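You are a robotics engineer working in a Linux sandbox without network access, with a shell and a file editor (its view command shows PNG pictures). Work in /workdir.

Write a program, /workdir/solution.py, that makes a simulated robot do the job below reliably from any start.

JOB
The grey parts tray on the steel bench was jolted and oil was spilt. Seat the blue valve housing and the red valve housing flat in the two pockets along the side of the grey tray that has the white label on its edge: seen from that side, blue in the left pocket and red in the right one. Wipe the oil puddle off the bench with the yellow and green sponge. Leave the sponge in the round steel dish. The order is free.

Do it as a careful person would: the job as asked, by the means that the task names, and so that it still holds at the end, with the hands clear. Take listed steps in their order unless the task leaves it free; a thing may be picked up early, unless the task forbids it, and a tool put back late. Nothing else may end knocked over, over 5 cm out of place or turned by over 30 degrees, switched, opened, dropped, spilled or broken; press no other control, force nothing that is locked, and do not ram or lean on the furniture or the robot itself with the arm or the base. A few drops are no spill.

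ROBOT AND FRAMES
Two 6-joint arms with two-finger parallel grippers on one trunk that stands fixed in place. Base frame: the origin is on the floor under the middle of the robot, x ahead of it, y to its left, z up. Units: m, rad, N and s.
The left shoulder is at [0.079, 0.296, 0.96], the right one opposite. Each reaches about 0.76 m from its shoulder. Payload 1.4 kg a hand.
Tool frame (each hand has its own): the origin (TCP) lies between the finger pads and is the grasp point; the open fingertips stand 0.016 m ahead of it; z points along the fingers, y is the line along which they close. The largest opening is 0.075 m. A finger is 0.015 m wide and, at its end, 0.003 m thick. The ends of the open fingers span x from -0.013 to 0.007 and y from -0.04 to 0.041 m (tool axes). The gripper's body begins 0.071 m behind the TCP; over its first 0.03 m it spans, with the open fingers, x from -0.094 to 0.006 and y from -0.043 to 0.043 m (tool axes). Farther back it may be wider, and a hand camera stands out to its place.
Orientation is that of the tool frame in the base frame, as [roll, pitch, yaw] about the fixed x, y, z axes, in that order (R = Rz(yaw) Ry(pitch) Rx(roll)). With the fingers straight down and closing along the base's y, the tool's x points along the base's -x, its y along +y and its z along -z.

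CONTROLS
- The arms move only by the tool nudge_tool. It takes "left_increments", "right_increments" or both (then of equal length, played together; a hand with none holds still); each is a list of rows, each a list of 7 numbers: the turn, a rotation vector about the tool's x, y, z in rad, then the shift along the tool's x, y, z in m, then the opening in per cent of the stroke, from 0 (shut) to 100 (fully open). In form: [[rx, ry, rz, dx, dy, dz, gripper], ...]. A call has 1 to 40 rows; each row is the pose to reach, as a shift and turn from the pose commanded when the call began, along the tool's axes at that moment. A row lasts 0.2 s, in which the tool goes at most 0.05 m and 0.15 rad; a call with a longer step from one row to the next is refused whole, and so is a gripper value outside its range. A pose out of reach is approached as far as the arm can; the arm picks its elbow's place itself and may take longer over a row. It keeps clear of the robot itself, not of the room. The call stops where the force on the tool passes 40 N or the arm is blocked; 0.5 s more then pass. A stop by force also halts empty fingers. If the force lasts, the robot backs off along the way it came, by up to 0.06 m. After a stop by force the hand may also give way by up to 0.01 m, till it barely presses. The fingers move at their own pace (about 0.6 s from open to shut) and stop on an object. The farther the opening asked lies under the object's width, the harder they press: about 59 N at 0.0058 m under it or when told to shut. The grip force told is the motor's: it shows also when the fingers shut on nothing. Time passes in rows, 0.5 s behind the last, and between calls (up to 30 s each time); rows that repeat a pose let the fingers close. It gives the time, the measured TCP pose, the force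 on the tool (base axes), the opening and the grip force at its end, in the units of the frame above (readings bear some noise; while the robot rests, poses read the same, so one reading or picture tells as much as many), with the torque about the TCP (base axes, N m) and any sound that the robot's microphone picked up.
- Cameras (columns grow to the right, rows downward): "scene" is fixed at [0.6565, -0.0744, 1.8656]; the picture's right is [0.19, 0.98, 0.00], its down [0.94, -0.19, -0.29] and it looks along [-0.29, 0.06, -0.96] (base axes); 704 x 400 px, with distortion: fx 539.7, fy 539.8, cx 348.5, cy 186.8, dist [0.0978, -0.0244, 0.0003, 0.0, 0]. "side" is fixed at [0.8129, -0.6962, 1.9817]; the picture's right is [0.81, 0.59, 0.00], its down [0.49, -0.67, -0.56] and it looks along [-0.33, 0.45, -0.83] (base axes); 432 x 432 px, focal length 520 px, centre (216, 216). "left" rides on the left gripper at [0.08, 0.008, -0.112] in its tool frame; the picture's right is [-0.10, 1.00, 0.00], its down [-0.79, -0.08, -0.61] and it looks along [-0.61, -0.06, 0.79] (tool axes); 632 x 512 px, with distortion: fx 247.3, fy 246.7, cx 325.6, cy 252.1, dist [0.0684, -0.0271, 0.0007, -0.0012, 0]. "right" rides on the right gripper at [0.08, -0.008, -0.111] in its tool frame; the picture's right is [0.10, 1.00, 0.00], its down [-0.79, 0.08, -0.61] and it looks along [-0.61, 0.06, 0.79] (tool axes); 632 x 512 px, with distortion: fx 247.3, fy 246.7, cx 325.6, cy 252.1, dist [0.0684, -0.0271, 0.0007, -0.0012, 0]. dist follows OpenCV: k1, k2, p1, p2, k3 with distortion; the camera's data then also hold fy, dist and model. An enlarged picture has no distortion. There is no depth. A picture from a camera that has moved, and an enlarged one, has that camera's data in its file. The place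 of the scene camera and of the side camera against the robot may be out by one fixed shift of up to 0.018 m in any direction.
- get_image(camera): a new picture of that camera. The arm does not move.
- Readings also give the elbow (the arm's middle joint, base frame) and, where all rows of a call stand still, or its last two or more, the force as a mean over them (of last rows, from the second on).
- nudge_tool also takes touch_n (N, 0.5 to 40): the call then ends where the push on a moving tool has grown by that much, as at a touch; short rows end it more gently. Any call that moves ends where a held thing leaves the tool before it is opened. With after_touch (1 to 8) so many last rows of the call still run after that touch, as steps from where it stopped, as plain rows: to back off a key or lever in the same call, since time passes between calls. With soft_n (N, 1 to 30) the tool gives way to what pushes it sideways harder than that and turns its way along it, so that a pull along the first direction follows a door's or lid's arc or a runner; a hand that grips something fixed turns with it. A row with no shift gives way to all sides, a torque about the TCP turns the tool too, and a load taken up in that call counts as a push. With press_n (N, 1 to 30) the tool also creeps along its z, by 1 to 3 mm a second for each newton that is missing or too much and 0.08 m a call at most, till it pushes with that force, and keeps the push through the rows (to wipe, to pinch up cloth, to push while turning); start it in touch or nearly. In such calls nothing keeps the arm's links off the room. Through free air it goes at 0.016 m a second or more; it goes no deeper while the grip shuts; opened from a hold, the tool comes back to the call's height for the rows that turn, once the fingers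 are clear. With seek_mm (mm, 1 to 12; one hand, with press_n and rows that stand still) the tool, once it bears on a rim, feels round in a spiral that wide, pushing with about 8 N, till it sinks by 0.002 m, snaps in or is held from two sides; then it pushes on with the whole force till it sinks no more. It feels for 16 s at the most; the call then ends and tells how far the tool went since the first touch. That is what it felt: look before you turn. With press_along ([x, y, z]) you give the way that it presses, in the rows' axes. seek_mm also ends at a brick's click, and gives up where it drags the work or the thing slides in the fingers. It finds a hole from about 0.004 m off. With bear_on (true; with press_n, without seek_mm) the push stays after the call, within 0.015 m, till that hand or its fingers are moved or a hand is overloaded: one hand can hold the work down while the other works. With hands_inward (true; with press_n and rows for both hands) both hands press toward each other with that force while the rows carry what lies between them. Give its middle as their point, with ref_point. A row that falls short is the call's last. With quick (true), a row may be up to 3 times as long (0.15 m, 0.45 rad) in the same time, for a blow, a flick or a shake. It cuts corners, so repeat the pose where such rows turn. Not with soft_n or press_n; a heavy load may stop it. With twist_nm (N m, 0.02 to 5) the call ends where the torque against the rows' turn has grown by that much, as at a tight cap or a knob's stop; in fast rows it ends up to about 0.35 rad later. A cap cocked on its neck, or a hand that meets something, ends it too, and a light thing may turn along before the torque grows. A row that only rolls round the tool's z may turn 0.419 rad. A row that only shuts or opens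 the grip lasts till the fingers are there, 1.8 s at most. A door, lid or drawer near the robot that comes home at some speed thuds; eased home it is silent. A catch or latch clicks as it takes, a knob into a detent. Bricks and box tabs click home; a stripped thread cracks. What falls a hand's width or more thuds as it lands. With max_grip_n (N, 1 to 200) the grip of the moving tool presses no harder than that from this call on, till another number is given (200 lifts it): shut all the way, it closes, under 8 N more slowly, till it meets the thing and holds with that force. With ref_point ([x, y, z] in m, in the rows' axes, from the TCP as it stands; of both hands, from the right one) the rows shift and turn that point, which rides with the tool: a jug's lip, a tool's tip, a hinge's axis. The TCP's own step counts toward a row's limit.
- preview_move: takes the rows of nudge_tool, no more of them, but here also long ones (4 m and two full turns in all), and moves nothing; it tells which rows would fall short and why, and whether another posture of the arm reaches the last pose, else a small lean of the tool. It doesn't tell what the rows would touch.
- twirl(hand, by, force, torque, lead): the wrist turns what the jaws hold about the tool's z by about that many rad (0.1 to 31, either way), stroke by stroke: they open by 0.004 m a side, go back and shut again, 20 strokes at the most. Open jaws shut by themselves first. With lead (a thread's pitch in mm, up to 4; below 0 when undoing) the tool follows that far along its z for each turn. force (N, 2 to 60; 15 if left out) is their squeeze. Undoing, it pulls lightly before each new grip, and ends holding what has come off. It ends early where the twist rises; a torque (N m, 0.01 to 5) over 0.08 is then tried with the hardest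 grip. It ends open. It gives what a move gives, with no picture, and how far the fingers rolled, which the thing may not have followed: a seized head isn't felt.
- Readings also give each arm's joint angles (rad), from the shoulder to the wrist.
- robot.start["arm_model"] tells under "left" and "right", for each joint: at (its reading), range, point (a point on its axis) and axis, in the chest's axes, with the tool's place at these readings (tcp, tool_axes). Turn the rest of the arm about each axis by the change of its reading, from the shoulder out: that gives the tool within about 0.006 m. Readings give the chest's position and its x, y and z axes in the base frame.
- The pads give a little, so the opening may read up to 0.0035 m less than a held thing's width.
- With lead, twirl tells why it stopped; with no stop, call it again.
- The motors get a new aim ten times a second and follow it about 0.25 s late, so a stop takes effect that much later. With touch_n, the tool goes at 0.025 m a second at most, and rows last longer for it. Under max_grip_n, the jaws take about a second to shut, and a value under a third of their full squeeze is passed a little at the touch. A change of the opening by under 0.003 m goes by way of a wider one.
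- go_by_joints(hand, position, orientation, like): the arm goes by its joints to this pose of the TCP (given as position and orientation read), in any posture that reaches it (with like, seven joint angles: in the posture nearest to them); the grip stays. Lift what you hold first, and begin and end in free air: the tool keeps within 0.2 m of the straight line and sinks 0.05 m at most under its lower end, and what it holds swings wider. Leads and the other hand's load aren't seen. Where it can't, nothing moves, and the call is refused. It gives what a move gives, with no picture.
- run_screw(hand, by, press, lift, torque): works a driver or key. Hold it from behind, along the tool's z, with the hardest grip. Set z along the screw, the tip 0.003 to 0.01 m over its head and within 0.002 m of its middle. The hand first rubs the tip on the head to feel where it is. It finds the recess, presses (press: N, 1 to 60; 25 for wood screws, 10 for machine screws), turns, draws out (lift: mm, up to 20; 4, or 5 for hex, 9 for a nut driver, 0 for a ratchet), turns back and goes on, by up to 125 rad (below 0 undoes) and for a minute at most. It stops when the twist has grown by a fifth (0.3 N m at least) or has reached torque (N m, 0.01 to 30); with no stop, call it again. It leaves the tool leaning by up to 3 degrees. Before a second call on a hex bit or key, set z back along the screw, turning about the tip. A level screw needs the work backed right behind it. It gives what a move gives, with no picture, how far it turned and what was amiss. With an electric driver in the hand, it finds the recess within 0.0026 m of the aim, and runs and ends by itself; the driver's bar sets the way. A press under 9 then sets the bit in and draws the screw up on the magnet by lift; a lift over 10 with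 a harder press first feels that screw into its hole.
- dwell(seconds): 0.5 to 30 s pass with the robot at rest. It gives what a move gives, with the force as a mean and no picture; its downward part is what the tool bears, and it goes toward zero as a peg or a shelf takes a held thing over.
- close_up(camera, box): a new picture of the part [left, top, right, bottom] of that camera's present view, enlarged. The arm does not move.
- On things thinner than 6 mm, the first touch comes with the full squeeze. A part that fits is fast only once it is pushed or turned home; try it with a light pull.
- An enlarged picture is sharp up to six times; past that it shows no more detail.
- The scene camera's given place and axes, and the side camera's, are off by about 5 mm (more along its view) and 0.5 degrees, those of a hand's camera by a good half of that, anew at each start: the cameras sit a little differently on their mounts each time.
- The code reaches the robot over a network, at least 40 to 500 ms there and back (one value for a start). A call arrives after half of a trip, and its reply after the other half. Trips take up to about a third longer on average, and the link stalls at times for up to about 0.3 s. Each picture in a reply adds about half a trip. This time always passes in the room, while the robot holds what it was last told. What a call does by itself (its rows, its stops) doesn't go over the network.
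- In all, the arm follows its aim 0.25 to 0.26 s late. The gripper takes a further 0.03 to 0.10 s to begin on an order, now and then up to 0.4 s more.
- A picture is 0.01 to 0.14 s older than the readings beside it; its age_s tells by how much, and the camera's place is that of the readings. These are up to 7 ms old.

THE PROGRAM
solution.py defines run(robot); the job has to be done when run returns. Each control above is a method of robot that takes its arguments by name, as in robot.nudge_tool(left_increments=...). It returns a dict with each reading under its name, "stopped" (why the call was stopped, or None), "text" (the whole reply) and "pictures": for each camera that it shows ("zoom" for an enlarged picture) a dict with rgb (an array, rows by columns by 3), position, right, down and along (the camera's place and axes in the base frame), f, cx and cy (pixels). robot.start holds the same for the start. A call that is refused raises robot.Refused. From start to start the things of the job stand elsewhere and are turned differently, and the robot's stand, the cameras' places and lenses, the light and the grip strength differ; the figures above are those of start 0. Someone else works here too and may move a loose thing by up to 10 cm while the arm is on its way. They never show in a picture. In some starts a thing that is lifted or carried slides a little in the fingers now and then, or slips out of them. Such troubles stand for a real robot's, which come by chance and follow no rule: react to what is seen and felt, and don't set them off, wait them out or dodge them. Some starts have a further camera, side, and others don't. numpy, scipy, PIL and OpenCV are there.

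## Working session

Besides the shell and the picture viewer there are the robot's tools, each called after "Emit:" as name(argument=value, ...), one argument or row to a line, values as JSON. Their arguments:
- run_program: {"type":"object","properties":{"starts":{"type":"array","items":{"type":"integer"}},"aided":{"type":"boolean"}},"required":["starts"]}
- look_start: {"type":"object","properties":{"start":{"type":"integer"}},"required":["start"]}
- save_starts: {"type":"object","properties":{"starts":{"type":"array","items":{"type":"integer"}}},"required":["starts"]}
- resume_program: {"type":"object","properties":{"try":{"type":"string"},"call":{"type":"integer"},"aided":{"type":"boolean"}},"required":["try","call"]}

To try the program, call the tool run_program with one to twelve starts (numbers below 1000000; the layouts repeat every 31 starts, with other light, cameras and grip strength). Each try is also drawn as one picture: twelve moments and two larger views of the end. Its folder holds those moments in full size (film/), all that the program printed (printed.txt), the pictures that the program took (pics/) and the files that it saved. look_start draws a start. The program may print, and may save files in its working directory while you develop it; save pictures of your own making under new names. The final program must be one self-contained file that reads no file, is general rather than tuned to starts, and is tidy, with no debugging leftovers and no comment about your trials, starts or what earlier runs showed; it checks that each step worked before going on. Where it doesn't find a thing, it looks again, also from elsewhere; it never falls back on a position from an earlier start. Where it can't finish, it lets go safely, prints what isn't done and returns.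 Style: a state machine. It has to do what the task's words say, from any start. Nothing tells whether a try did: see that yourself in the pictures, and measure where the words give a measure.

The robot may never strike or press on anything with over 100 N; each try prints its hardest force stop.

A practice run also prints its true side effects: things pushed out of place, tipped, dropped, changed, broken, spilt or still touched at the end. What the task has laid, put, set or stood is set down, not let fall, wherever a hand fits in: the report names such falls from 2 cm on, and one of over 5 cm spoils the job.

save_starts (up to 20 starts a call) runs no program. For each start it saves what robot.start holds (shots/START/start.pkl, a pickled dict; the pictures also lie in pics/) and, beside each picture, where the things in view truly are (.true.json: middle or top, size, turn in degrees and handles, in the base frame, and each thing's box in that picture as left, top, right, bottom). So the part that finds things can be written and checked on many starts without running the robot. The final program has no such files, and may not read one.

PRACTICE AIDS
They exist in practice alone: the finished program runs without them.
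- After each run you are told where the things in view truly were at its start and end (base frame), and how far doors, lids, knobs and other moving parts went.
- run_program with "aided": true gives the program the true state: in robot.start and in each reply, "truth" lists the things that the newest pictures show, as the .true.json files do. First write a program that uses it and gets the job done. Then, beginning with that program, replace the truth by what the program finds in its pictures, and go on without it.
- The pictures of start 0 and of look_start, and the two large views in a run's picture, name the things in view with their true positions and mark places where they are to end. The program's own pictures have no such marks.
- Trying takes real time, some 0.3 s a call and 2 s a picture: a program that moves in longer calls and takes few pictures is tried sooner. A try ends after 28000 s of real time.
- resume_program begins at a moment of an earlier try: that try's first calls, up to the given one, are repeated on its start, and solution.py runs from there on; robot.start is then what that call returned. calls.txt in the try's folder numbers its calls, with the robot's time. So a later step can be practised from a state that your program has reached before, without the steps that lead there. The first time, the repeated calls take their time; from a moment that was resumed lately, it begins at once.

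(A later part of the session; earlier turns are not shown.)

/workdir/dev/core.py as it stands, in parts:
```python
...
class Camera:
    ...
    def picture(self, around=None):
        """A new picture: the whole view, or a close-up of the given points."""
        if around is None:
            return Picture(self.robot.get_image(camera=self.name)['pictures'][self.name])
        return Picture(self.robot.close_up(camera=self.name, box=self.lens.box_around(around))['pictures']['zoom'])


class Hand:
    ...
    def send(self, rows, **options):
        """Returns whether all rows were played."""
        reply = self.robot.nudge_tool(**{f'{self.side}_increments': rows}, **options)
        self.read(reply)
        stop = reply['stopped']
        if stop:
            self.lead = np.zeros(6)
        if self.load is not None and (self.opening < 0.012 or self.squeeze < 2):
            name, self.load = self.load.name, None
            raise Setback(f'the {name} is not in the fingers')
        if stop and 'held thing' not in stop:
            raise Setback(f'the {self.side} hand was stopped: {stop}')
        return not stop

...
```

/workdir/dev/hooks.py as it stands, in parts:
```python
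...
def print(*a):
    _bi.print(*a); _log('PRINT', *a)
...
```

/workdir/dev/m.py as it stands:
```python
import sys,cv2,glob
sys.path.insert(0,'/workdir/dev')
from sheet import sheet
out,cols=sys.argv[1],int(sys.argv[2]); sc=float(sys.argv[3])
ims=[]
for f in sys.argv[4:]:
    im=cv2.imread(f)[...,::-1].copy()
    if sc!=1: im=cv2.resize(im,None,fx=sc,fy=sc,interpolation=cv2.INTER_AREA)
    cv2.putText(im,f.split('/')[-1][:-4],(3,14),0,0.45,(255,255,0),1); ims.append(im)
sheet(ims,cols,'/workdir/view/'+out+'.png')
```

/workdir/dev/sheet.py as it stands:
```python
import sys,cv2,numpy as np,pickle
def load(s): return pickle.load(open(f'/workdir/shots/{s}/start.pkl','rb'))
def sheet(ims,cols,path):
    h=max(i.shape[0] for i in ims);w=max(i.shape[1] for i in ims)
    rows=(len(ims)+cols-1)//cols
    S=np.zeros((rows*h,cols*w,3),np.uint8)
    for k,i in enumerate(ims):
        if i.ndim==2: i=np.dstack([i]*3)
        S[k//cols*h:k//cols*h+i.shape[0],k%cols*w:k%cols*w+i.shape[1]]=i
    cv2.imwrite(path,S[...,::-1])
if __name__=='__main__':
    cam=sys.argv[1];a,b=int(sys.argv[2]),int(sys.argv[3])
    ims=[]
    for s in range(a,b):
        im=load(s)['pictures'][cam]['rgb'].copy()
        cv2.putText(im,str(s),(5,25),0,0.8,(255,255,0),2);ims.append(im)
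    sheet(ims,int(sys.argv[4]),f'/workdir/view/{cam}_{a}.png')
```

Emit:
run_program(
  starts=[185,186,187,188,189,190,191,209,213,205,198,202],
  aided=false,
)

```text
start 185: the program ran to its end; ended at 359 s after 178 calls; force stops 0; side effects: none; picture: runs/035_start185/film.png
truly, at the start (base frame, m): valve housing middle [0.464, 0.084, 0.811], turned -178.0 degrees; grey tray first pocket top [0.524, 0.327, 0.808], turned -90.0 degrees; valve housing middle [0.62, 0.105, 0.811], turned 71.0 degrees; grey tray second pocket top [0.524, 0.233, 0.808], turned -90.0 degrees; sponge middle [0.653, -0.073, 0.816]; screw dish top [0.485, -0.291, 0.814], turned -166.0 degrees; part tray middle [0.56, 0.28, 0.808], turned -90.0 degrees; steel parts dish middle [0.485, -0.291, 0.821], turned -166.0 degrees; valve housing middle [0.596, 0.233, 0.819], turned -90.0 degrees; valve housing middle [0.596, 0.327, 0.819], turned -90.0 degrees
truly, at the end (base frame, m): valve housing middle [0.522, 0.325, 0.819], turned -90.0 degrees; grey tray first pocket top [0.524, 0.327, 0.808], turned -90.0 degrees; valve housing middle [0.523, 0.233, 0.819], turned -90.0 degrees; grey tray second pocket top [0.524, 0.233, 0.808], turned -90.0 degrees; sponge middle [0.489, -0.291, 0.83]; screw dish top [0.485, -0.291, 0.814], turned -166.0 degrees; steel parts dish middle [0.485, -0.291, 0.821], turned -166.0 degrees; part tray middle [0.56, 0.28, 0.808], turned -90.0 degrees; valve housing middle [0.596, 0.327, 0.819], turned -90.0 degrees
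truly, parts that move: cell lamp switch turns from 0 (shut) to 90 (open) degrees: 90 at the start, 90 to 90 on the way, 90 at the end; start button slides from 0 (shut) to 4 (open) mm: -0 at the start, -0 to -0 on the way, -0 at the end; reset button slides from 0 (shut) to 4 (open) mm: -0 at the start, -0 to -0 on the way, -0 at the end; test button slides from 0 (shut) to 4 (open) mm: -0 at the start, -0 to -0 on the way, -0 at the end; tools drawer slides from 0 (shut) to 400 (open) mm: 0 at the start, 0 to 0 on the way, 0 at the end; gauge plunger slides from 0 (shut) to 29 (open) mm: -0 at the start, -0 to -0 on the way, -0 at the end
The job is done.

start 186: the program ran to its end; ended at 255 s after 139 calls; force stops 0; side effects: none; picture: runs/035_start186/film.png
truly, at the start (base frame, m): valve housing middle [0.395, 0.166, 0.811], turned 96.0 degrees; grey tray first pocket top [0.474, 0.377, 0.808], turned -90.0 degrees; valve housing middle [0.529, 0.125, 0.811], turned -106.0 degrees; grey tray second pocket top [0.474, 0.283, 0.808], turned -90.0 degrees; sponge middle [0.557, 0.019, 0.816]; screw dish top [0.523, -0.407, 0.814], turned -76.0 degrees; part tray middle [0.51, 0.33, 0.808], turned -90.0 degrees; valve housing middle [0.546, 0.283, 0.819], turned -90.0 degrees; valve housing middle [0.546, 0.377, 0.819], turned -90.0 degrees; part tray middle [0.712, 0.15, 0.808], turned -92.0 degrees
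truly, at the end (base frame, m): valve housing middle [0.473, 0.377, 0.819], turned -90.0 degrees; grey tray first pocket top [0.474, 0.377, 0.808], turned -90.0 degrees; valve housing middle [0.475, 0.284, 0.819], turned -90.0 degrees; grey tray second pocket top [0.474, 0.283, 0.808], turned -90.0 degrees; sponge middle [0.526, -0.408, 0.83]; screw dish top [0.523, -0.407, 0.814], turned -76.0 degrees; steel parts dish middle [0.523, -0.407, 0.821], turned -76.0 degrees; part tray middle [0.51, 0.33, 0.808], turned -90.0 degrees; valve housing middle [0.546, 0.377, 0.819], turned -90.0 degrees; valve housing middle [0.546, 0.283, 0.819], turned -90.0 degrees
truly, parts that move: cell lamp switch turns from 0 (shut) to 90 (open) degrees: 90 at the start, 90 to 90 on the way, 90 at the end; start button slides from 0 (shut) to 4 (open) mm: -0 at the start, -0 to -0 on the way, -0 at the end; reset button slides from 0 (shut) to 4 (open) mm: -0 at the start, -0 to -0 on the way, -0 at the end; test button slides from 0 (shut) to 4 (open) mm: -0 at the start, -0 to -0 on the way, -0 at the end; tools drawer slides from 0 (shut) to 400 (open) mm: 0 at the start, 0 to 0 on the way, 0 at the end; ultrasonic bath power button slides from 0 (shut) to 2 (open) mm: -0 at the start, -0 to -0 on the way, -0 at the end; ultrasonic bath timer knob turns from 0 (shut) to 270 (open) degrees: 0 at the start, 0 to 0 on the way, 0 at the end
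The job is done.

start 187: the program ran to its end; ended at 192 s after 123 calls; force stops 0; side effects: none; picture: runs/035_start187/film.png
truly, at the start (base frame, m): valve housing middle [0.425, 0.165, 0.811], turned -159.0 degrees; grey tray first pocket top [0.424, 0.377, 0.808], turned -90.0 degrees; valve housing middle [0.529, 0.121, 0.811], turned 19.0 degrees; grey tray second pocket top [0.424, 0.283, 0.808], turned -90.0 degrees; sponge middle [0.545, -0.026, 0.816]; screw dish top [0.459, -0.344, 0.814], turned 24.0 degrees; part tray middle [0.46, 0.33, 0.808], turned -90.0 degrees; valve housing middle [0.496, 0.283, 0.819], turned -90.0 degrees; valve housing middle [0.496, 0.377, 0.819], turned -90.0 degrees; steel parts dish middle [0.459, -0.344, 0.821], turned 24.0 degrees; part tray middle [0.662, 0.15, 0.808], turned -92.0 degrees; dust plug middle [0.698, 0.209, 0.835], turned -92.0 degrees; code reader middle [0.674, -0.149, 0.883], turned -160.0 degrees; valve housing middle [0.7, 0.196, 0.819], turned -92.0 degrees; dust plug middle [0.695, 0.115, 0.835], turned -92.0 degrees; valve housing middle [0.696, 0.102, 0.819], turned -92.0 degrees
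truly, at the end (base frame, m): valve housing middle [0.425, 0.376, 0.819], turned -90.0 degrees; grey tray first pocket top [0.425, 0.377, 0.808], turned -90.0 degrees; valve housing middle [0.425, 0.285, 0.819], turned -90.0 degrees; grey tray second pocket top [0.425, 0.283, 0.808], turned -90.0 degrees; sponge middle [0.459, -0.345, 0.83]; screw dish top [0.459, -0.344, 0.814], turned 24.0 degrees; steel parts dish middle [0.459, -0.344, 0.821], turned 24.0 degrees; part tray middle [0.461, 0.33, 0.808], turned -90.0 degrees; valve housing middle [0.496, 0.377, 0.819], turned -90.0 degrees; valve housing middle [0.497, 0.283, 0.819], turned -90.0 degrees; tools drawer middle [0.483, -0.349, 0.647], slid to 0.0 (shut 0.0, open 0.4)
truly, parts that move: cell lamp switch turns from 0 (shut) to 90 (open) degrees: 90 at the start, 90 to 90 on the way, 90 at the end; start button slides from 0 (shut) to 4 (open) mm: -0 at the start, -0 to -0 on the way, -0 at the end; reset button slides from 0 (shut) to 4 (open) mm: -0 at the start, -0 to -0 on the way, -0 at the end; test button slides from 0 (shut) to 4 (open) mm: -0 at the start, -0 to -0 on the way, -0 at the end; tools drawer slides from 0 (shut) to 400 (open) mm: 0 at the start, 0 to 0 on the way, 0 at the end
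The job is done.

start 188: the program ran to its end; ended at 178 s after 118 calls; force stops 0; side effects: none; picture: runs/035_start188/film.png
truly, at the start (base frame, m): valve housing middle [0.408, 0.069, 0.811], turned 131.0 degrees; grey tray first pocket top [0.424, 0.277, 0.808], turned -90.0 degrees; valve housing middle [0.48, 0.053, 0.811], turned 114.0 degrees; grey tray second pocket top [0.424, 0.183, 0.808], turned -90.0 degrees; sponge middle [0.523, -0.104, 0.816]; screw dish top [0.392, -0.461, 0.814], turned -65.0 degrees; part tray middle [0.46, 0.23, 0.808], turned -90.0 degrees; valve housing middle [0.496, 0.183, 0.819], turned -90.0 degrees; valve housing middle [0.496, 0.277, 0.819], turned -90.0 degrees; steel parts dish middle [0.392, -0.461, 0.821], turned -65.0 degrees; code reader middle [0.674, -0.249, 0.883], turned -160.0 degrees; part tray middle [0.662, 0.05, 0.808], turned -92.0 degrees; dust plug middle [0.698, 0.109, 0.835], turned -92.0 degrees; valve housing middle [0.7, 0.096, 0.819], turned -92.0 degrees; dust plug middle [0.695, 0.015, 0.835], turned -92.0 degrees
truly, at the end (base frame, m): valve housing middle [0.425, 0.278, 0.819], turned -90.0 degrees; grey tray first pocket top [0.424, 0.277, 0.808], turned -90.0 degrees; valve housing middle [0.424, 0.181, 0.819], turned -90.0 degrees; grey tray second pocket top [0.425, 0.183, 0.808], turned -90.0 degrees; sponge middle [0.394, -0.461, 0.83]; screw dish top [0.392, -0.461, 0.814], turned -65.0 degrees; steel parts dish middle [0.392, -0.461, 0.821], turned -65.0 degrees; valve housing middle [0.496, 0.277, 0.819], turned -90.0 degrees; part tray middle [0.461, 0.23, 0.808], turned -90.0 degrees; tools drawer middle [0.483, -0.449, 0.647], slid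 to 0.0 (shut 0.0, open 0.4); start button middle [0.645, 0.482, 0.862], slid to -0.0 (shut 0.0, open 0.004); cell lamp switch middle [0.645, 0.432, 0.867], turned to 90.0 degrees (shut 0.0, open 90.0); reset button middle [0.645, 0.528, 0.862], slid to -0.0 (shut 0.0, open 0.004); valve housing middle [0.497, 0.183, 0.819], turned -90.0 degrees; shuttle switch middle [0.645, 0.582, 0.867], turned to 0.0 degrees (shut 0.0, open 90.0)
truly, parts that move: start button slides from 0 (shut) to 4 (open) mm: -0 at the start, -0 to -0 on the way, -0 at the end; cell lamp switch turns from 0 (shut) to 90 (open) degrees: 90 at the start, 90 to 90 on the way, 90 at the end; reset button slides from 0 (shut) to 4 (open) mm: -0 at the start, -0 to -0 on the way, -0 at the end; tools drawer slides from 0 (shut) to 400 (open) mm: 0 at the start, 0 to 0 on the way, 0 at the end; shuttle switch turns from 0 (shut) to 90 (open) degrees: 0 at the start, 0 to 0 on the way, 0 at the end; spares drawer slides from 0 (shut) to 400 (open) mm: 0 at the start, 0 to 0 on the way, 0 at the end
The job is done.

start 189: the program ran to its end; ended at 184 s after 123 calls; force stops 0; side effects: none; picture: runs/035_start189/film.png
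truly, at the start (base frame, m): valve housing middle [0.405, 0.153, 0.811], turned -2.0 degrees; grey tray first pocket top [0.424, 0.377, 0.808], turned -90.0 degrees; valve housing middle [0.504, 0.136, 0.811], turned -69.0 degrees; grey tray second pocket top [0.424, 0.283, 0.808], turned -90.0 degrees; sponge middle [0.363, 0.069, 0.816]; screw dish top [0.405, -0.389, 0.814], turned 100.0 degrees; valve housing middle [0.496, 0.283, 0.819], turned -90.0 degrees; part tray middle [0.46, 0.33, 0.808], turned -90.0 degrees; valve housing middle [0.496, 0.377, 0.819], turned -90.0 degrees; steel parts dish middle [0.405, -0.389, 0.821], turned 100.0 degrees; code reader middle [0.674, -0.149, 0.883], turned -160.0 degrees; part tray middle [0.662, 0.15, 0.808], turned -92.0 degrees; dust plug middle [0.698, 0.209, 0.835], turned -92.0 degrees; dust plug middle [0.695, 0.115, 0.835], turned -92.0 degrees
truly, at the end (base frame, m): valve housing middle [0.423, 0.376, 0.819], turned -90.0 degrees; grey tray first pocket top [0.424, 0.377, 0.808], turned -90.0 degrees; valve housing middle [0.426, 0.283, 0.819], turned -90.0 degrees; grey tray second pocket top [0.424, 0.283, 0.808], turned -90.0 degrees; sponge middle [0.407, -0.389, 0.83]; screw dish top [0.405, -0.389, 0.814], turned 100.0 degrees; steel parts dish middle [0.405, -0.389, 0.821], turned 100.0 degrees; part tray middle [0.46, 0.33, 0.808], turned -90.0 degrees; valve housing middle [0.496, 0.377, 0.819], turned -90.0 degrees; valve housing middle [0.496, 0.283, 0.819], turned -90.0 degrees; cell lamp switch middle [0.645, 0.532, 0.867], turned to 90.0 degrees (shut 0.0, open 90.0)
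truly, parts that move: cell lamp switch turns from 0 (shut) to 90 (open) degrees: 90 at the start, 90 to 90 on the way, 90 at the end; start button slides from 0 (shut) to 4 (open) mm: -0 at the start, -0 to -0 on the way, -0 at the end; tools drawer slides from 0 (shut) to 400 (open) mm: 0 at the start, 0 to 0 on the way, 0 at the end; spares drawer slides from 0 (shut) to 400 (open) mm: 0 at the start, 0 to 0 on the way, 0 at the end
The job is done.

start 190: the program ran to its end; ended at 183 s after 126 calls; force stops 0; side effects: none; picture: runs/035_start190/film.png
truly, at the start (base frame, m): valve housing middle [0.418, 0.092, 0.811], turned -47.0 degrees; grey tray first pocket top [0.424, 0.327, 0.808], turned -90.0 degrees; valve housing middle [0.525, 0.107, 0.811], turned -32.0 degrees; grey tray second pocket top [0.424, 0.233, 0.808], turned -90.0 degrees; sponge middle [0.526, -0.065, 0.816]; screw dish top [0.399, -0.374, 0.814], turned 126.0 degrees; part tray middle [0.46, 0.28, 0.808], turned -90.0 degrees; valve housing middle [0.496, 0.233, 0.819], turned -90.0 degrees; valve housing middle [0.496, 0.327, 0.819], turned -90.0 degrees; steel parts dish middle [0.399, -0.374, 0.821], turned 126.0 degrees; code reader middle [0.674, -0.199, 0.883], turned -160.0 degrees; part tray middle [0.662, 0.1, 0.808], turned -92.0 degrees; dust plug middle [0.698, 0.159, 0.835], turned -92.0 degrees
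truly, at the end (base frame, m): valve housing middle [0.424, 0.328, 0.819], turned -90.0 degrees; grey tray first pocket top [0.424, 0.327, 0.808], turned -90.0 degrees; valve housing middle [0.423, 0.234, 0.819], turned -90.0 degrees; grey tray second pocket top [0.424, 0.233, 0.808], turned -90.0 degrees; sponge middle [0.403, -0.373, 0.83]; screw dish top [0.399, -0.374, 0.814], turned 126.0 degrees; steel parts dish middle [0.399, -0.374, 0.821], turned 126.0 degrees; valve housing middle [0.496, 0.327, 0.819], turned -90.0 degrees; part tray middle [0.46, 0.28, 0.808], turned -90.0 degrees; valve housing middle [0.496, 0.233, 0.819], turned -90.0 degrees; tools drawer middle [0.483, -0.399, 0.647], slid to 0.0 (shut 0.0, open 0.4)
truly, parts that move: tools drawer slides from 0 (shut) to 400 (open) mm: 0 at the start, 0 to 0 on the way, 0 at the end; cell lamp switch turns from 0 (shut) to 90 (open) degrees: 90 at the start, 90 to 90 on the way, 90 at the end; start button slides from 0 (shut) to 4 (open) mm: -0 at the start, -0 to -0 on the way, -0 at the end; spares drawer slides from 0 (shut) to 400 (open) mm: 0 at the start, 0 to 0 on the way, 0 at the end
The job is done.

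start 191: the program ran to its end; ended at 201 s after 125 calls; force stops 0; side effects: none; picture: runs/035_start191/film.png
truly, at the start (base frame, m): valve housing middle [0.447, 0.097, 0.811], turned 36.0 degrees; grey tray first pocket top [0.474, 0.327, 0.808], turned -90.0 degrees; valve housing middle [0.58, 0.088, 0.811], turned -167.0 degrees; grey tray second pocket top [0.474, 0.233, 0.808], turned -90.0 degrees; sponge middle [0.466, -0.027, 0.816]; screw dish top [0.516, -0.407, 0.814], turned 167.0 degrees; part tray middle [0.51, 0.28, 0.808], turned -90.0 degrees; valve housing middle [0.546, 0.233, 0.819], turned -90.0 degrees; valve housing middle [0.546, 0.327, 0.819], turned -90.0 degrees
truly, at the end (base frame, m): valve housing middle [0.473, 0.327, 0.819], turned -90.0 degrees; grey tray first pocket top [0.474, 0.327, 0.808], turned -90.0 degrees; valve housing middle [0.475, 0.235, 0.819], turned 90.0 degrees; grey tray second pocket top [0.474, 0.233, 0.808], turned -90.0 degrees; sponge middle [0.519, -0.408, 0.83]; screw dish top [0.516, -0.407, 0.814], turned 167.0 degrees; steel parts dish middle [0.516, -0.407, 0.821], turned 167.0 degrees; part tray middle [0.51, 0.28, 0.808], turned -90.0 degrees; valve housing middle [0.546, 0.327, 0.819], turned -90.0 degrees
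truly, parts that move: cell lamp switch turns from 0 (shut) to 90 (open) degrees: 90 at the start, 90 to 90 on the way, 90 at the end; start button slides from 0 (shut) to 4 (open) mm: -0 at the start, -0 to -0 on the way, -0 at the end; reset button slides from 0 (shut) to 4 (open) mm: -0 at the start, -0 to -0 on the way, -0 at the end; tools drawer slides from 0 (shut) to 400 (open) mm: 0 at the start, 0 to 0 on the way, 0 at the end; spares drawer slides from 0 (shut) to 400 (open) mm: 0 at the start, 0 to 0 on the way, 0 at the end; ultrasonic bath timer knob turns from 0 (shut) to 270 (open) degrees: 0 at the start, 0 to 0 on the way, 0 at the end
The job is done.

start 209: the program ran to its end; ended at 226 s after 136 calls; force stops 0; side effects: none; picture: runs/035_start209/film.png
truly, at the start (base frame, m): valve housing middle [0.469, 0.169, 0.811], turned -159.0 degrees; grey tray first pocket top [0.474, 0.377, 0.808], turned -90.0 degrees; valve housing middle [0.549, 0.143, 0.811], turned 120.0 degrees; grey tray second pocket top [0.474, 0.283, 0.808], turned -90.0 degrees; sponge middle [0.435, 0.044, 0.816]; screw dish top [0.459, -0.303, 0.814], turned -126.0 degrees; part tray middle [0.51, 0.33, 0.808], turned -90.0 degrees; valve housing middle [0.546, 0.283, 0.819], turned -90.0 degrees; steel parts dish middle [0.459, -0.303, 0.821], turned -126.0 degrees; valve housing middle [0.546, 0.377, 0.819], turned -90.0 degrees
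truly, at the end (base frame, m): valve housing middle [0.475, 0.376, 0.819], turned -90.0 degrees; grey tray first pocket top [0.474, 0.377, 0.808], turned -90.0 degrees; valve housing middle [0.474, 0.282, 0.819], turned -90.0 degrees; grey tray second pocket top [0.474, 0.283, 0.808], turned -90.0 degrees; sponge middle [0.461, -0.305, 0.83]; screw dish top [0.459, -0.303, 0.814], turned -126.0 degrees; steel parts dish middle [0.459, -0.303, 0.821], turned -126.0 degrees; part tray middle [0.51, 0.33, 0.808], turned -90.0 degrees; valve housing middle [0.546, 0.377, 0.819], turned -90.0 degrees; valve housing middle [0.546, 0.283, 0.819], turned -90.0 degrees
truly, parts that move: cell lamp switch turns from 0 (shut) to 90 (open) degrees: 90 at the start, 90 to 90 on the way, 90 at the end; start button slides from 0 (shut) to 4 (open) mm: -0 at the start, -0 to -0 on the way, -0 at the end; reset button slides from 0 (shut) to 4 (open) mm: -0 at the start, -0 to -0 on the way, -0 at the end; parts scale tare button slides from 0 (shut) to 2 (open) mm: -0 at the start, -0 to -0 on the way, -0 at the end; tools drawer slides from 0 (shut) to 400 (open) mm: 0 at the start, 0 to 0 on the way, 0 at the end; spares drawer slides from 0 (shut) to 400 (open) mm: 0 at the start, 0 to 0 on the way, 0 at the end
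The job is done.

start 213: the program ran to its end; ended at 170 s after 120 calls; force stops 0; side effects: none; picture: runs/035_start213/film.png
truly, at the start (base frame, m): valve housing middle [0.392, 0.104, 0.811], turned 56.0 degrees; grey tray first pocket top [0.424, 0.327, 0.808], turned -90.0 degrees; valve housing middle [0.502, 0.087, 0.811], turned -67.0 degrees; grey tray second pocket top [0.424, 0.233, 0.808], turned -90.0 degrees; sponge middle [0.402, -0.02, 0.816]; screw dish top [0.436, -0.301, 0.814], turned 65.0 degrees; valve housing middle [0.496, 0.233, 0.819], turned -90.0 degrees; part tray middle [0.46, 0.28, 0.808], turned -90.0 degrees; valve housing middle [0.496, 0.327, 0.819], turned -90.0 degrees; steel parts dish middle [0.436, -0.301, 0.821], turned 65.0 degrees; part tray middle [0.662, 0.1, 0.808], turned -92.0 degrees; dust plug middle [0.695, 0.065, 0.835], turned -92.0 degrees; valve housing middle [0.7, 0.146, 0.819], turned -92.0 degrees; valve housing middle [0.696, 0.052, 0.819], turned -92.0 degrees; code reader middle [0.674, -0.199, 0.883], turned -160.0 degrees
truly, at the end (base frame, m): valve housing middle [0.424, 0.328, 0.819], turned -90.0 degrees; grey tray first pocket top [0.424, 0.327, 0.808], turned -90.0 degrees; valve housing middle [0.425, 0.234, 0.819], turned -90.0 degrees; grey tray second pocket top [0.424, 0.233, 0.808], turned -90.0 degrees; sponge middle [0.436, -0.302, 0.83]; screw dish top [0.436, -0.301, 0.814], turned 65.0 degrees; steel parts dish middle [0.436, -0.301, 0.821], turned 65.0 degrees; valve housing middle [0.496, 0.327, 0.819], turned -90.0 degrees; part tray middle [0.46, 0.28, 0.808], turned -90.0 degrees; valve housing middle [0.496, 0.233, 0.819], turned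 -90.0 degrees; cell lamp switch middle [0.645, 0.482, 0.867], turned to 90.0 degrees (shut 0.0, open 90.0); start button middle [0.645, 0.532, 0.862], slid to -0.0 (shut 0.0, open 0.004); tools drawer middle [0.483, -0.399, 0.647], slid to 0.0 (shut 0.0, open 0.4)
truly, parts that move: cell lamp switch turns from 0 (shut) to 90 (open) degrees: 90 at the start, 90 to 90 on the way, 90 at the end; start button slides from 0 (shut) to 4 (open) mm: -0 at the start, -0 to -0 on the way, -0 at the end; reset button slides from 0 (shut) to 4 (open) mm: -0 at the start, -0 to -0 on the way, -0 at the end; ultrasonic bath timer knob turns from 0 (shut) to 270 (open) degrees: 0 at the start, 0 to 0 on the way, 0 at the end; tools drawer slides from 0 (shut) to 400 (open) mm: 0 at the start, 0 to 0 on the way, 0 at the end
The job is done.

start 205: the program ran to its end; ended at 238 s after 199 calls; force stops 0; side effects: none; picture: runs/035_start205/film.png
truly, at the start (base frame, m): valve housing middle [0.475, 0.08, 0.811], turned -49.0 degrees; grey tray first pocket top [0.524, 0.327, 0.808], turned -90.0 degrees; valve housing middle [0.59, 0.094, 0.811], turned -38.0 degrees; grey tray second pocket top [0.524, 0.233, 0.808], turned -90.0 degrees; sponge middle [0.469, -0.012, 0.816]; screw dish top [0.487, -0.319, 0.814], turned 89.0 degrees; steel parts dish middle [0.487, -0.319, 0.821], turned 89.0 degrees; part tray middle [0.56, 0.28, 0.808], turned -90.0 degrees; valve housing middle [0.596, 0.233, 0.819], turned -90.0 degrees; valve housing middle [0.596, 0.327, 0.819], turned -90.0 degrees
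truly, at the end (base frame, m): valve housing middle [0.521, 0.327, 0.819], turned -90.0 degrees; grey tray first pocket top [0.524, 0.327, 0.808], turned -90.0 degrees; valve housing middle [0.527, 0.235, 0.819], turned -90.0 degrees; grey tray second pocket top [0.524, 0.233, 0.808], turned -90.0 degrees; sponge middle [0.492, -0.295, 0.843]; screw dish top [0.487, -0.319, 0.814], turned 90.0 degrees; steel parts dish middle [0.487, -0.319, 0.821], turned 90.0 degrees
truly, parts that move: cell lamp switch turns from 0 (shut) to 90 (open) degrees: 90 at the start, 90 to 90 on the way, 90 at the end; start button slides from 0 (shut) to 4 (open) mm: -0 at the start, -0 to -0 on the way, -0 at the end; reset button slides from 0 (shut) to 4 (open) mm: -0 at the start, -0 to -0 on the way, -0 at the end; tools drawer slides from 0 (shut) to 400 (open) mm: 0 at the start, 0 to 0 on the way, 0 at the end; spares drawer slides from 0 (shut) to 400 (open) mm: 0 at the start, 0 to 0 on the way, 0 at the end; shuttle switch turns from 0 (shut) to 90 (open) degrees: 0 at the start, 0 to 0 on the way, 0 at the end
Not done: the sponge is not in the dish

start 198: the program ran to its end; ended at 201 s after 131 calls; force stops 0; side effects: none; picture: runs/035_start198/film.png
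truly, at the start (base frame, m): valve housing middle [0.449, 0.1, 0.811], turned -9.0 degrees; grey tray first pocket top [0.474, 0.327, 0.808], turned -90.0 degrees; valve housing middle [0.536, 0.1, 0.811], turned -12.0 degrees; grey tray second pocket top [0.474, 0.233, 0.808], turned -90.0 degrees; sponge middle [0.618, -0.081, 0.816]; screw dish top [0.491, -0.351, 0.814], turned 166.0 degrees; steel parts dish middle [0.491, -0.351, 0.821], turned 166.0 degrees; valve housing middle [0.546, 0.327, 0.819], turned -90.0 degrees; part tray middle [0.51, 0.28, 0.808], turned -90.0 degrees; valve housing middle [0.546, 0.233, 0.819], turned -90.0 degrees; code reader middle [0.724, -0.199, 0.883], turned -160.0 degrees
truly, at the end (base frame, m): valve housing middle [0.474, 0.327, 0.819], turned -90.0 degrees; grey tray first pocket top [0.474, 0.327, 0.808], turned -90.0 degrees; valve housing middle [0.476, 0.234, 0.819], turned -91.0 degrees; grey tray second pocket top [0.474, 0.233, 0.808], turned -90.0 degrees; sponge middle [0.49, -0.353, 0.83]; screw dish top [0.491, -0.351, 0.814], turned 166.0 degrees; steel parts dish middle [0.491, -0.351, 0.821], turned 166.0 degrees; valve housing middle [0.546, 0.327, 0.819], turned -90.0 degrees; part tray middle [0.51, 0.28, 0.808], turned -90.0 degrees; valve housing middle [0.546, 0.233, 0.819], turned -90.0 degrees
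truly, parts that move: cell lamp switch turns from 0 (shut) to 90 (open) degrees: 90 at the start, 90 to 90 on the way, 90 at the end; start button slides from 0 (shut) to 4 (open) mm: -0 at the start, -0 to -0 on the way, -0 at the end; gauge plunger slides from 0 (shut) to 29 (open) mm: -0 at the start, -0 to -0 on the way, -0 at the end; test button slides from 0 (shut) to 4 (open) mm: -0 at the start, -0 to -0 on the way, -0 at the end; tools drawer slides from 0 (shut) to 400 (open) mm: 0 at the start, 0 to 0 on the way, 0 at the end; spares drawer slides from 0 (shut) to 400 (open) mm: 0 at the start, 0 to 0 on the way, 0 at the end
The job is done.

start 202: the program ran to its end; ended at 191 s after 111 calls; force stops 0; side effects: none; picture: runs/035_start202/film.png
truly, at the start (base frame, m): valve housing middle [0.414, 0.125, 0.811], turned 160.0 degrees; grey tray first pocket top [0.424, 0.327, 0.808], turned -90.0 degrees; valve housing middle [0.487, 0.107, 0.811], turned 93.0 degrees; grey tray second pocket top [0.424, 0.233, 0.808], turned -90.0 degrees; sponge middle [0.557, -0.07, 0.816]; screw dish top [0.422, -0.387, 0.814], turned -12.0 degrees; valve housing middle [0.496, 0.327, 0.819], turned -90.0 degrees; part tray middle [0.46, 0.28, 0.808], turned -90.0 degrees; valve housing middle [0.496, 0.233, 0.819], turned -90.0 degrees; steel parts dish middle [0.422, -0.387, 0.821], turned -12.0 degrees; cell lamp switch middle [0.645, 0.482, 0.867], turned to 90.0 degrees (shut 0.0, open 90.0); start button middle [0.645, 0.532, 0.862], slid to -0.0 (shut 0.0, open 0.004); reset button middle [0.645, 0.578, 0.862], slid to -0.0 (shut 0.0, open 0.004); code reader middle [0.674, -0.199, 0.883], turned -160.0 degrees; shuttle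 switch middle [0.645, 0.632, 0.867], turned to 0.0 degrees (shut 0.0, open 90.0)
truly, at the end (base frame, m): valve housing middle [0.423, 0.327, 0.819], turned -90.0 degrees; grey tray first pocket top [0.424, 0.327, 0.808], turned -90.0 degrees; valve housing middle [0.424, 0.235, 0.819], turned -90.0 degrees; grey tray second pocket top [0.424, 0.233, 0.808], turned -90.0 degrees; sponge middle [0.425, -0.389, 0.83]; screw dish top [0.422, -0.387, 0.814], turned -12.0 degrees; steel parts dish middle [0.422, -0.387, 0.821], turned -12.0 degrees; valve housing middle [0.496, 0.327, 0.819], turned -90.0 degrees; part tray middle [0.46, 0.28, 0.808], turned -90.0 degrees; valve housing middle [0.496, 0.233, 0.819], turned -90.0 degrees; cell lamp switch middle [0.645, 0.482, 0.867], turned to 90.0 degrees (shut 0.0, open 90.0); tools drawer middle [0.483, -0.399, 0.647], slid to 0.0 (shut 0.0, open 0.4); start button middle [0.645, 0.532, 0.862], slid to -0.0 (shut 0.0, open 0.004)
truly, parts that move: cell lamp switch turns from 0 (shut) to 90 (open) degrees: 90 at the start, 90 to 90 on the way, 90 at the end; start button slides from 0 (shut) to 4 (open) mm: -0 at the start, -0 to -0 on the way, -0 at the end; reset button slides from 0 (shut) to 4 (open) mm: -0 at the start, -0 to -0 on the way, -0 at the end; shuttle switch turns from 0 (shut) to 90 (open) degrees: 0 at the start, 0 to 0 on the way, 0 at the end; tools drawer slides from 0 (shut) to 400 (open) mm: 0 at the start, 0 to 0 on the way, 0 at the end
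The job is done.
```

```bash
cd /workdir && ls runs/035_start205/pics | grep png | sed 's/.png//' | tr '\n' ' '; echo; sed -n 100,199p runs/035_start205/calls.txt | sed 's/nudge_tool/n/;s/close_up/z/;s/get_image/g/' | tr '\n' ';'; ls runs/035_start205/film
```

```text
000_left 000_right 000_scene 000_side 004_scene 005_zoom 006_zoom 007_zoom 008_zoom 009_zoom 010_zoom 013_left 014_zoom 017_left 019_zoom 022_zoom 026_zoom 030_left 032_zoom 035_zoom 038_zoom 041_zoom 046_scene 050_left 053_zoom 056_zoom 060_zoom 062_zoom 067_zoom 071_left 077_zoom 079_zoom 083_zoom 088_scene 091_right 094_right 099_zoom 102_zoom 107_zoom 145_zoom 148_right 161_zoom 163_scene 164_zoom 165_zoom 166_zoom 167_zoom 168_zoom 169_zoom 170_zoom 171_zoom 172_zoom 173_zoom 174_zoom 175_zoom 176_zoom 177_zoom 178_zoom 179_zoom 180_zoom 181_zoom 182_zoom 183_zoom 184_zoom 185_zoom 186_zoom 187_zoom 188_zoom 189_zoom 190_zoom 192_zoom 194_left 196_left 197_zoom 198_zoom 199_zoom 201_left 204_left 207_right 208_zoom 209_zoom 210_zoom 211_zoom 213_right 214_zoom 215_zoom 216_zoom 219_right 220_zoom 221_zoom 222_zoom 223_zoom 225_right 
100 140.2 s n;101 141.4 s n;102 142.4 s n;103 143.3 s n;104 144.1 s n;105 145.0 s n;106 145.8 s n;107 147.0 s n;108 153.4 s n;109 154.7 s n;110 155.7 s n;111 156.6 s n;112 157.5 s n;113 158.4 s n;114 159.2 s n;115 160.6 s n;116 166.9 s n;117 168.2 s n;118 169.2 s n;119 170.3 s n;120 171.1 s n;121 172.5 s n;122 175.7 s n;123 175.8 s z;124 176.8 s n;125 176.9 s g;126 178.6 s n;127 179.5 s n;128 181.1 s n;129 182.1 s n;130 183.0 s n;131 183.8 s n;132 185.0 s n;133 186.2 s n;134 188.3 s n;135 189.6 s n;136 191.5 s n;137 191.6 s z;138 195.4 s n;139 195.5 s g;140 196.7 s z;141 196.9 s z;142 197.2 s z;143 197.8 s z;144 198.1 s z;145 198.4 s z;146 198.7 s z;147 199.1 s z;148 199.5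 s z;149 199.9 s z;150 200.2 s z;151 200.5 s z;152 200.8 s z;153 201.3 s z;154 201.7 s z;155 202.1 s z;156 202.4 s z;157 202.7 s z;158 203.1 s z;159 203.4 s z;160 203.7 s z;161 204.2 s z;162 204.5 s z;163 204.8 s z;164 205.1 s z;165 205.5 s z;166 206.0 s z;167 206.2 s z;168 209.1 s n;169 209.4 s g;170 211.3 s n;171 211.4 s g;172 211.9 s z;173 212.2 s z;174 212.5 s z;175 215.0 s n;176 215.2 s g;177 217.1 s n;178 217.2 s g;179 221.0 s n;180 223.7 s n;181 223.8 s g;182 224.2 s z;183 224.7 s z;184 225.0 s z;185 225.4 s z;186 227.2 s n;187 227.4 s g;188 227.8 s z;189 228.1 s z;190 228.5 s z;191 230.9 s n;192 231.1 s g;193 231.5 s z;194 231.8 s z;195 232.1 s z;196 232.4 s z;197 234.3 s n;198 234.4 s g;199 238.2 s n;00_0s.png
01_12s.png
02_33s.png
03_50s.png
04_68s.png
05_86s.png
06_94s.png
07_113s.png
08_140s.png
09_176s.png
10_206s.png
11_238s.png
```

View /workdir/runs/035_start205/film.png

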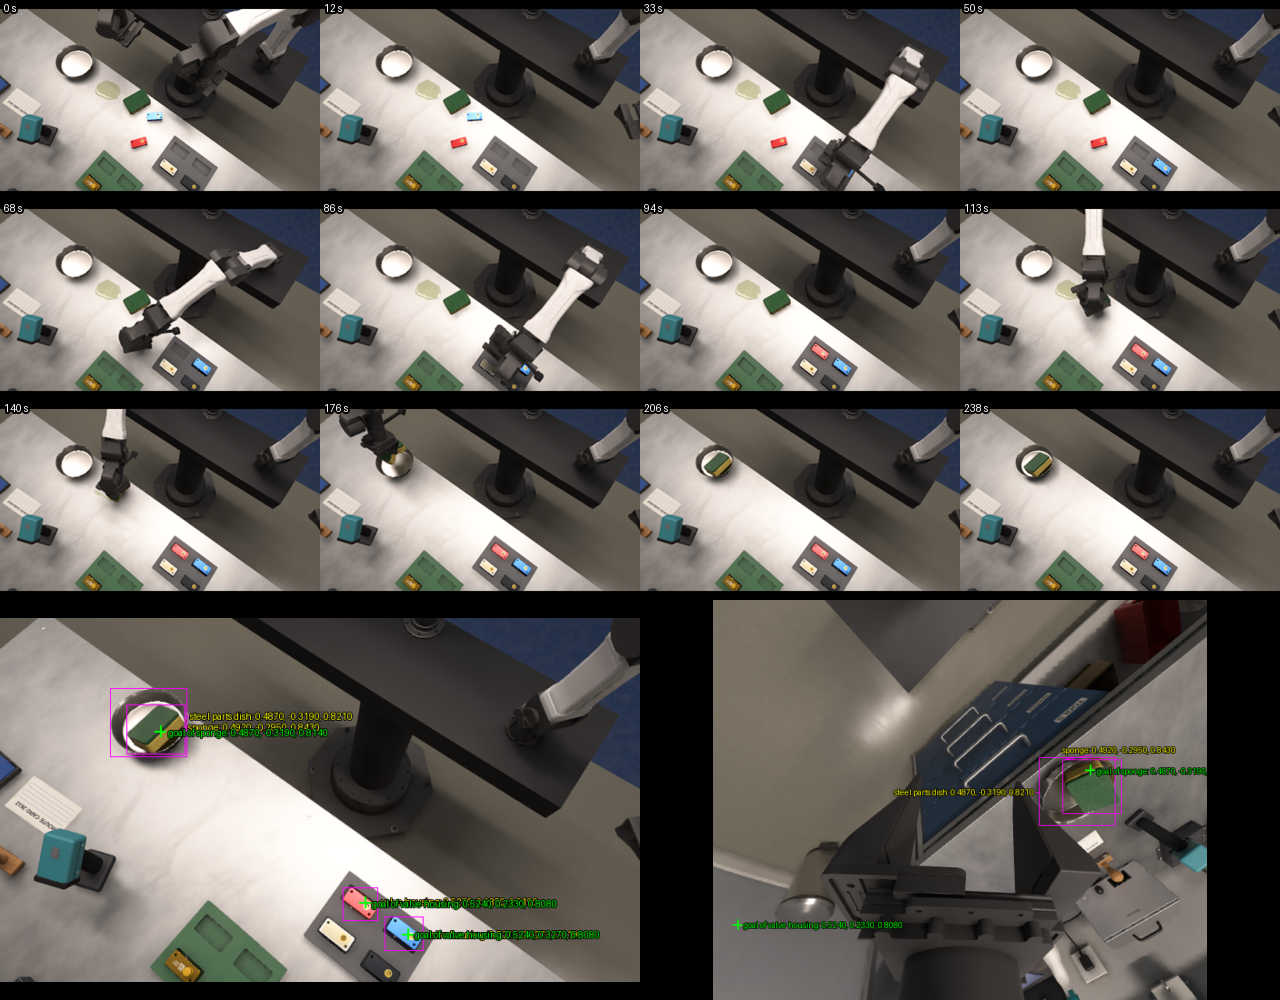

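```bash
cd /workdir && P=runs/035_start205/pics && python3 dev/m.py s205 3 0.75 $P/091_right.png $P/107_zoom.png $P/145_zoom.png $P/148_right.png $P/161_zoom.png $P/165_zoom.png; cat $P/148_right.json
```

```text
{"position": [0.3533, -0.3507, 0.9674], "right": [-0.0919, 0.9953, 0.0297], "down": [0.5047, 0.021, 0.863], "along": [0.8584, 0.0943, -0.5043], "f": 247.3, "cx": 325.6, "cy": 252.1, "fy": 246.7, "dist": [0.0684, -0.0271, 0.0007, -0.0012, 0], "model": "radial", "age_s": 0.08}
```

View /workdir/view/s205.png

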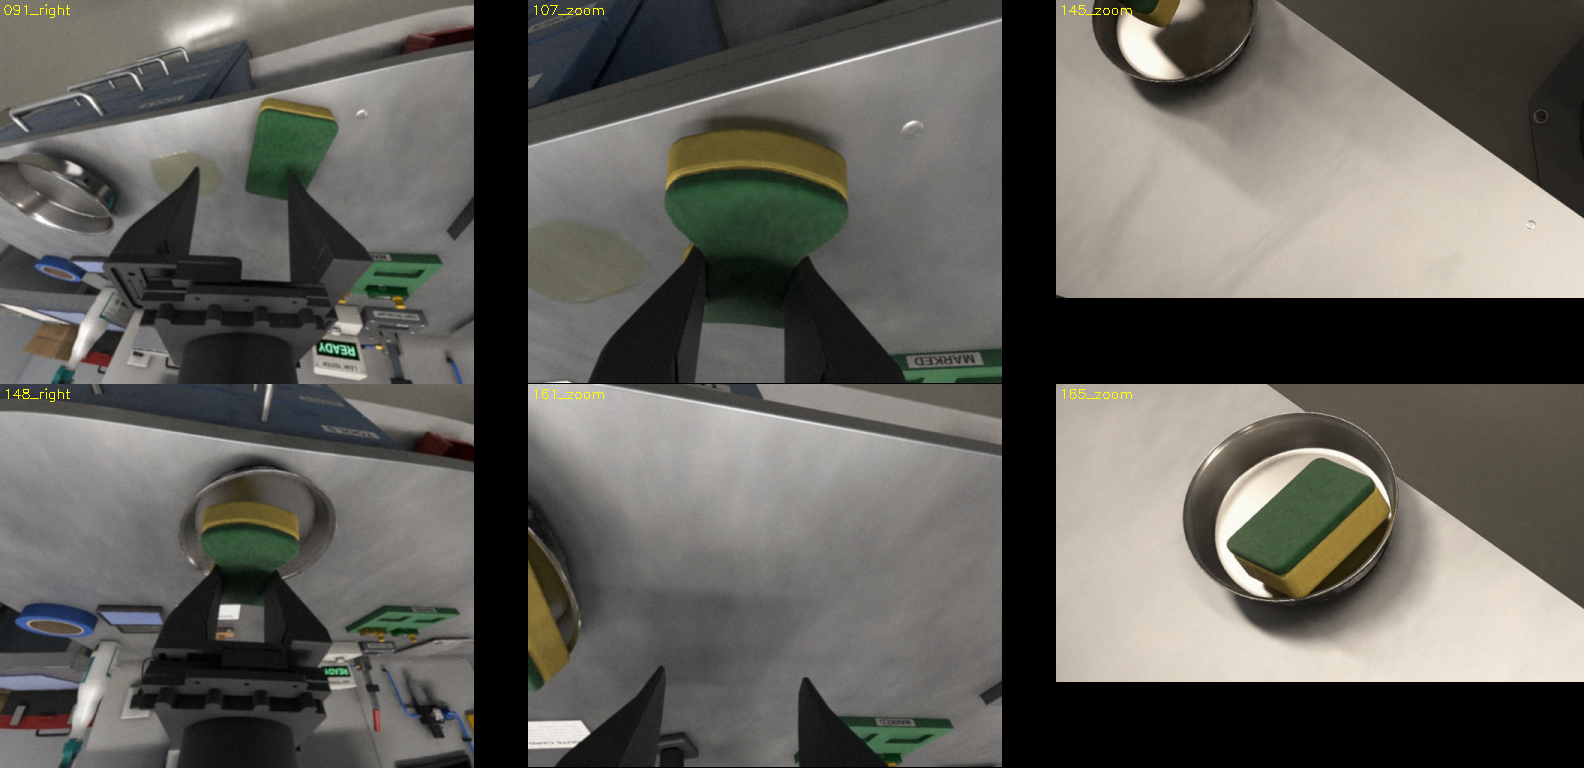

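```bash
cd /workdir && cat > dev/peek.py <<'EOF'
def run(robot):
    s = robot.start
    print('right', s['right_position'], s['right_orientation'], 'open', s['right_opening'], 'F', s['right_force'], s['right_grasp_force'])
    r = robot.get_image(camera='right'); robot.close_up(camera='scene', box=[90, 20, 290, 180])
    for t in r.get('truth', []):
        if 'sponge' in t['name'] or 'dish' in t['name']: print({k: v for k, v in t.items() if k in ('name', 'centre', 'yaw', 'tilt', 'top')})
EOF
cp dev/peek.py solution.py
```

```text
(no output)
```

Emit:
resume_program(
  try="035_start205",
  call=132,
  aided=true,
)

```text
start 205: the program ran to its end; ended at 185 s after 2 calls; force stops 0; side effects: screw dish is still touched; sponge is still touched; picture: runs/036_start205/film.png
truly, at the start (base frame, m): valve housing middle [0.475, 0.08, 0.811], turned -49.0 degrees; grey tray first pocket top [0.524, 0.327, 0.808], turned -90.0 degrees; valve housing middle [0.59, 0.094, 0.811], turned -38.0 degrees; grey tray second pocket top [0.524, 0.233, 0.808], turned -90.0 degrees; sponge middle [0.469, -0.012, 0.816]; screw dish top [0.487, -0.319, 0.814], turned 89.0 degrees; steel parts dish middle [0.487, -0.319, 0.821], turned 89.0 degrees; part tray middle [0.56, 0.28, 0.808], turned -90.0 degrees; valve housing middle [0.596, 0.233, 0.819], turned -90.0 degrees; valve housing middle [0.596, 0.327, 0.819], turned -90.0 degrees
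truly, at the end (base frame, m): valve housing middle [0.521, 0.327, 0.819], turned -90.0 degrees; grey tray first pocket top [0.524, 0.327, 0.808], turned -90.0 degrees; valve housing middle [0.527, 0.235, 0.819], turned -90.0 degrees; grey tray second pocket top [0.524, 0.233, 0.808], turned -90.0 degrees; sponge middle [0.492, -0.326, 0.83]; screw dish top [0.487, -0.319, 0.814], turned 90.0 degrees; steel parts dish middle [0.487, -0.319, 0.821], turned 90.0 degrees; tools drawer middle [0.583, -0.399, 0.647], slid to 0.0 (shut 0.0, open 0.4); route card middle [0.74, -0.37, 0.801], turned -87.0 degrees; code reader middle [0.774, -0.199, 0.883], turned -160.0 degrees; ink pad middle [0.78, -0.52, 0.808], turned -93.0 degrees; spares drawer middle [0.583, -0.399, 0.513], slid to 0.0 (shut 0.0, open 0.4); rubber stamp middle [0.85, -0.34, 0.839], turned -86.0 degrees; masking tape middle [0.76, -0.655, 0.812], turned -90.0 degrees
truly, parts that move: cell lamp switch turns from 0 (shut) to 90 (open) degrees: 90 at the start, 90 to 90 on the way, 90 at the end; start button slides from 0 (shut) to 4 (open) mm: -0 at the start, -0 to -0 on the way, -0 at the end; reset button slides from 0 (shut) to 4 (open) mm: -0 at the start, -0 to -0 on the way, -0 at the end; shuttle switch turns from 0 (shut) to 90 (open) degrees: 0 at the start, 0 to 0 on the way, 0 at the end; tools drawer slides from 0 (shut) to 400 (open) mm: 0 at the start, 0 to 0 on the way, 0 at the end; spares drawer slides from 0 (shut) to 400 (open) mm: 0 at the start, 0 to 0 on the way, 0 at the end
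right [0.4875, -0.3307, 0.8394] [2.971, 0.422, 3.086] open 0.0343 F [0.4, -1.5, 10.8] 10.4
{'name': 'sponge', 'centre': [0.492, -0.326, 0.83]}
{'name': 'screw dish', 'top': [0.487, -0.319, 0.814], 'yaw': 90.0}
{'name': 'steel parts dish', 'centre': [0.487, -0.319, 0.821], 'yaw': 90.0, 'tilt': 0}
```

Emit:
resume_program(
  try="035_start205",
  call=134,
  aided=true,
)

```text
start 205: the program ran to its end; ended at 189 s after 2 calls; force stops 0; side effects: sponge is still touched; picture: runs/037_start205/film.png
truly, at the start (base frame, m): valve housing middle [0.475, 0.08, 0.811], turned -49.0 degrees; grey tray first pocket top [0.524, 0.327, 0.808], turned -90.0 degrees; valve housing middle [0.59, 0.094, 0.811], turned -38.0 degrees; grey tray second pocket top [0.524, 0.233, 0.808], turned -90.0 degrees; sponge middle [0.469, -0.012, 0.816]; screw dish top [0.487, -0.319, 0.814], turned 89.0 degrees; steel parts dish middle [0.487, -0.319, 0.821], turned 89.0 degrees; part tray middle [0.56, 0.28, 0.808], turned -90.0 degrees; valve housing middle [0.596, 0.233, 0.819], turned -90.0 degrees; valve housing middle [0.596, 0.327, 0.819], turned -90.0 degrees
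truly, at the end (base frame, m): valve housing middle [0.521, 0.327, 0.819], turned -90.0 degrees; grey tray first pocket top [0.524, 0.327, 0.808], turned -90.0 degrees; valve housing middle [0.527, 0.235, 0.819], turned -90.0 degrees; grey tray second pocket top [0.524, 0.233, 0.808], turned -90.0 degrees; sponge middle [0.492, -0.308, 0.84]; screw dish top [0.487, -0.319, 0.814], turned 90.0 degrees; steel parts dish middle [0.487, -0.319, 0.821], turned 90.0 degrees; tools drawer middle [0.583, -0.399, 0.647], slid to 0.0 (shut 0.0, open 0.4); route card middle [0.74, -0.37, 0.801], turned -87.0 degrees; code reader middle [0.774, -0.199, 0.883], turned -160.0 degrees; ink pad middle [0.78, -0.52, 0.808], turned -93.0 degrees; rubber stamp middle [0.85, -0.34, 0.839], turned -86.0 degrees; spares drawer middle [0.583, -0.399, 0.513], slid to 0.0 (shut 0.0, open 0.4); masking tape middle [0.76, -0.655, 0.812], turned -90.0 degrees
truly, parts that move: tools drawer slides from 0 (shut) to 400 (open) mm: 0 at the start, 0 to 0 on the way, 0 at the end; spares drawer slides from 0 (shut) to 400 (open) mm: 0 at the start, 0 to 0 on the way, 0 at the end
right [0.4818, -0.3252, 0.8819] [2.962, 0.384, 3.08] open 0.0745 F [-0.3, -0.7, -3.2] 0.0
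{'name': 'sponge', 'centre': [0.492, -0.308, 0.84]}
{'name': 'screw dish', 'top': [0.487, -0.319, 0.814], 'yaw': 90.0}
{'name': 'steel parts dish', 'centre': [0.487, -0.319, 0.821], 'yaw': 90.0, 'tilt': 0}
```

Emit:
resume_program(
  try="035_start205",
  call=135,
  aided=true,
)

```text
start 205: the program ran to its end; ended at 190 s after 2 calls; force stops 0; side effects: none; picture: runs/038_start205/film.png
truly, at the start (base frame, m): valve housing middle [0.475, 0.08, 0.811], turned -49.0 degrees; grey tray first pocket top [0.524, 0.327, 0.808], turned -90.0 degrees; valve housing middle [0.59, 0.094, 0.811], turned -38.0 degrees; grey tray second pocket top [0.524, 0.233, 0.808], turned -90.0 degrees; sponge middle [0.469, -0.012, 0.816]; screw dish top [0.487, -0.319, 0.814], turned 89.0 degrees; steel parts dish middle [0.487, -0.319, 0.821], turned 89.0 degrees; part tray middle [0.56, 0.28, 0.808], turned -90.0 degrees; valve housing middle [0.596, 0.233, 0.819], turned -90.0 degrees; valve housing middle [0.596, 0.327, 0.819], turned -90.0 degrees
truly, at the end (base frame, m): valve housing middle [0.521, 0.327, 0.819], turned -90.0 degrees; grey tray first pocket top [0.524, 0.327, 0.808], turned -90.0 degrees; valve housing middle [0.527, 0.235, 0.819], turned -90.0 degrees; grey tray second pocket top [0.524, 0.233, 0.808], turned -90.0 degrees; sponge middle [0.492, -0.295, 0.843]; screw dish top [0.487, -0.319, 0.814], turned 90.0 degrees; steel parts dish middle [0.487, -0.319, 0.821], turned 90.0 degrees; tools drawer middle [0.583, -0.399, 0.647], slid to 0.0 (shut 0.0, open 0.4); route card middle [0.74, -0.37, 0.801], turned -87.0 degrees; code reader middle [0.774, -0.199, 0.883], turned -160.0 degrees; ink pad middle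 [0.78, -0.52, 0.808], turned -93.0 degrees; rubber stamp middle [0.85, -0.34, 0.839], turned -86.0 degrees; spares drawer middle [0.583, -0.399, 0.513], slid to 0.0 (shut 0.0, open 0.4); masking tape middle [0.76, -0.655, 0.812], turned -90.0 degrees
truly, parts that move: tools drawer slides from 0 (shut) to 400 (open) mm: 0 at the start, 0 to 0 on the way, 0 at the end; spares drawer slides from 0 (shut) to 400 (open) mm: 0 at the start, 0 to 0 on the way, 0 at the end
right [0.4859, -0.3195, 0.9002] [2.941, 0.412, 3.086] open 0.0745 F [5.9, -2.6, -1.4] 0.0
{'name': 'sponge', 'centre': [0.492, -0.295, 0.843]}
{'name': 'screw dish', 'top': [0.487, -0.319, 0.814], 'yaw': 90.0}
{'name': 'steel parts dish', 'centre': [0.487, -0.319, 0.821], 'yaw': 90.0, 'tilt': 0}
```

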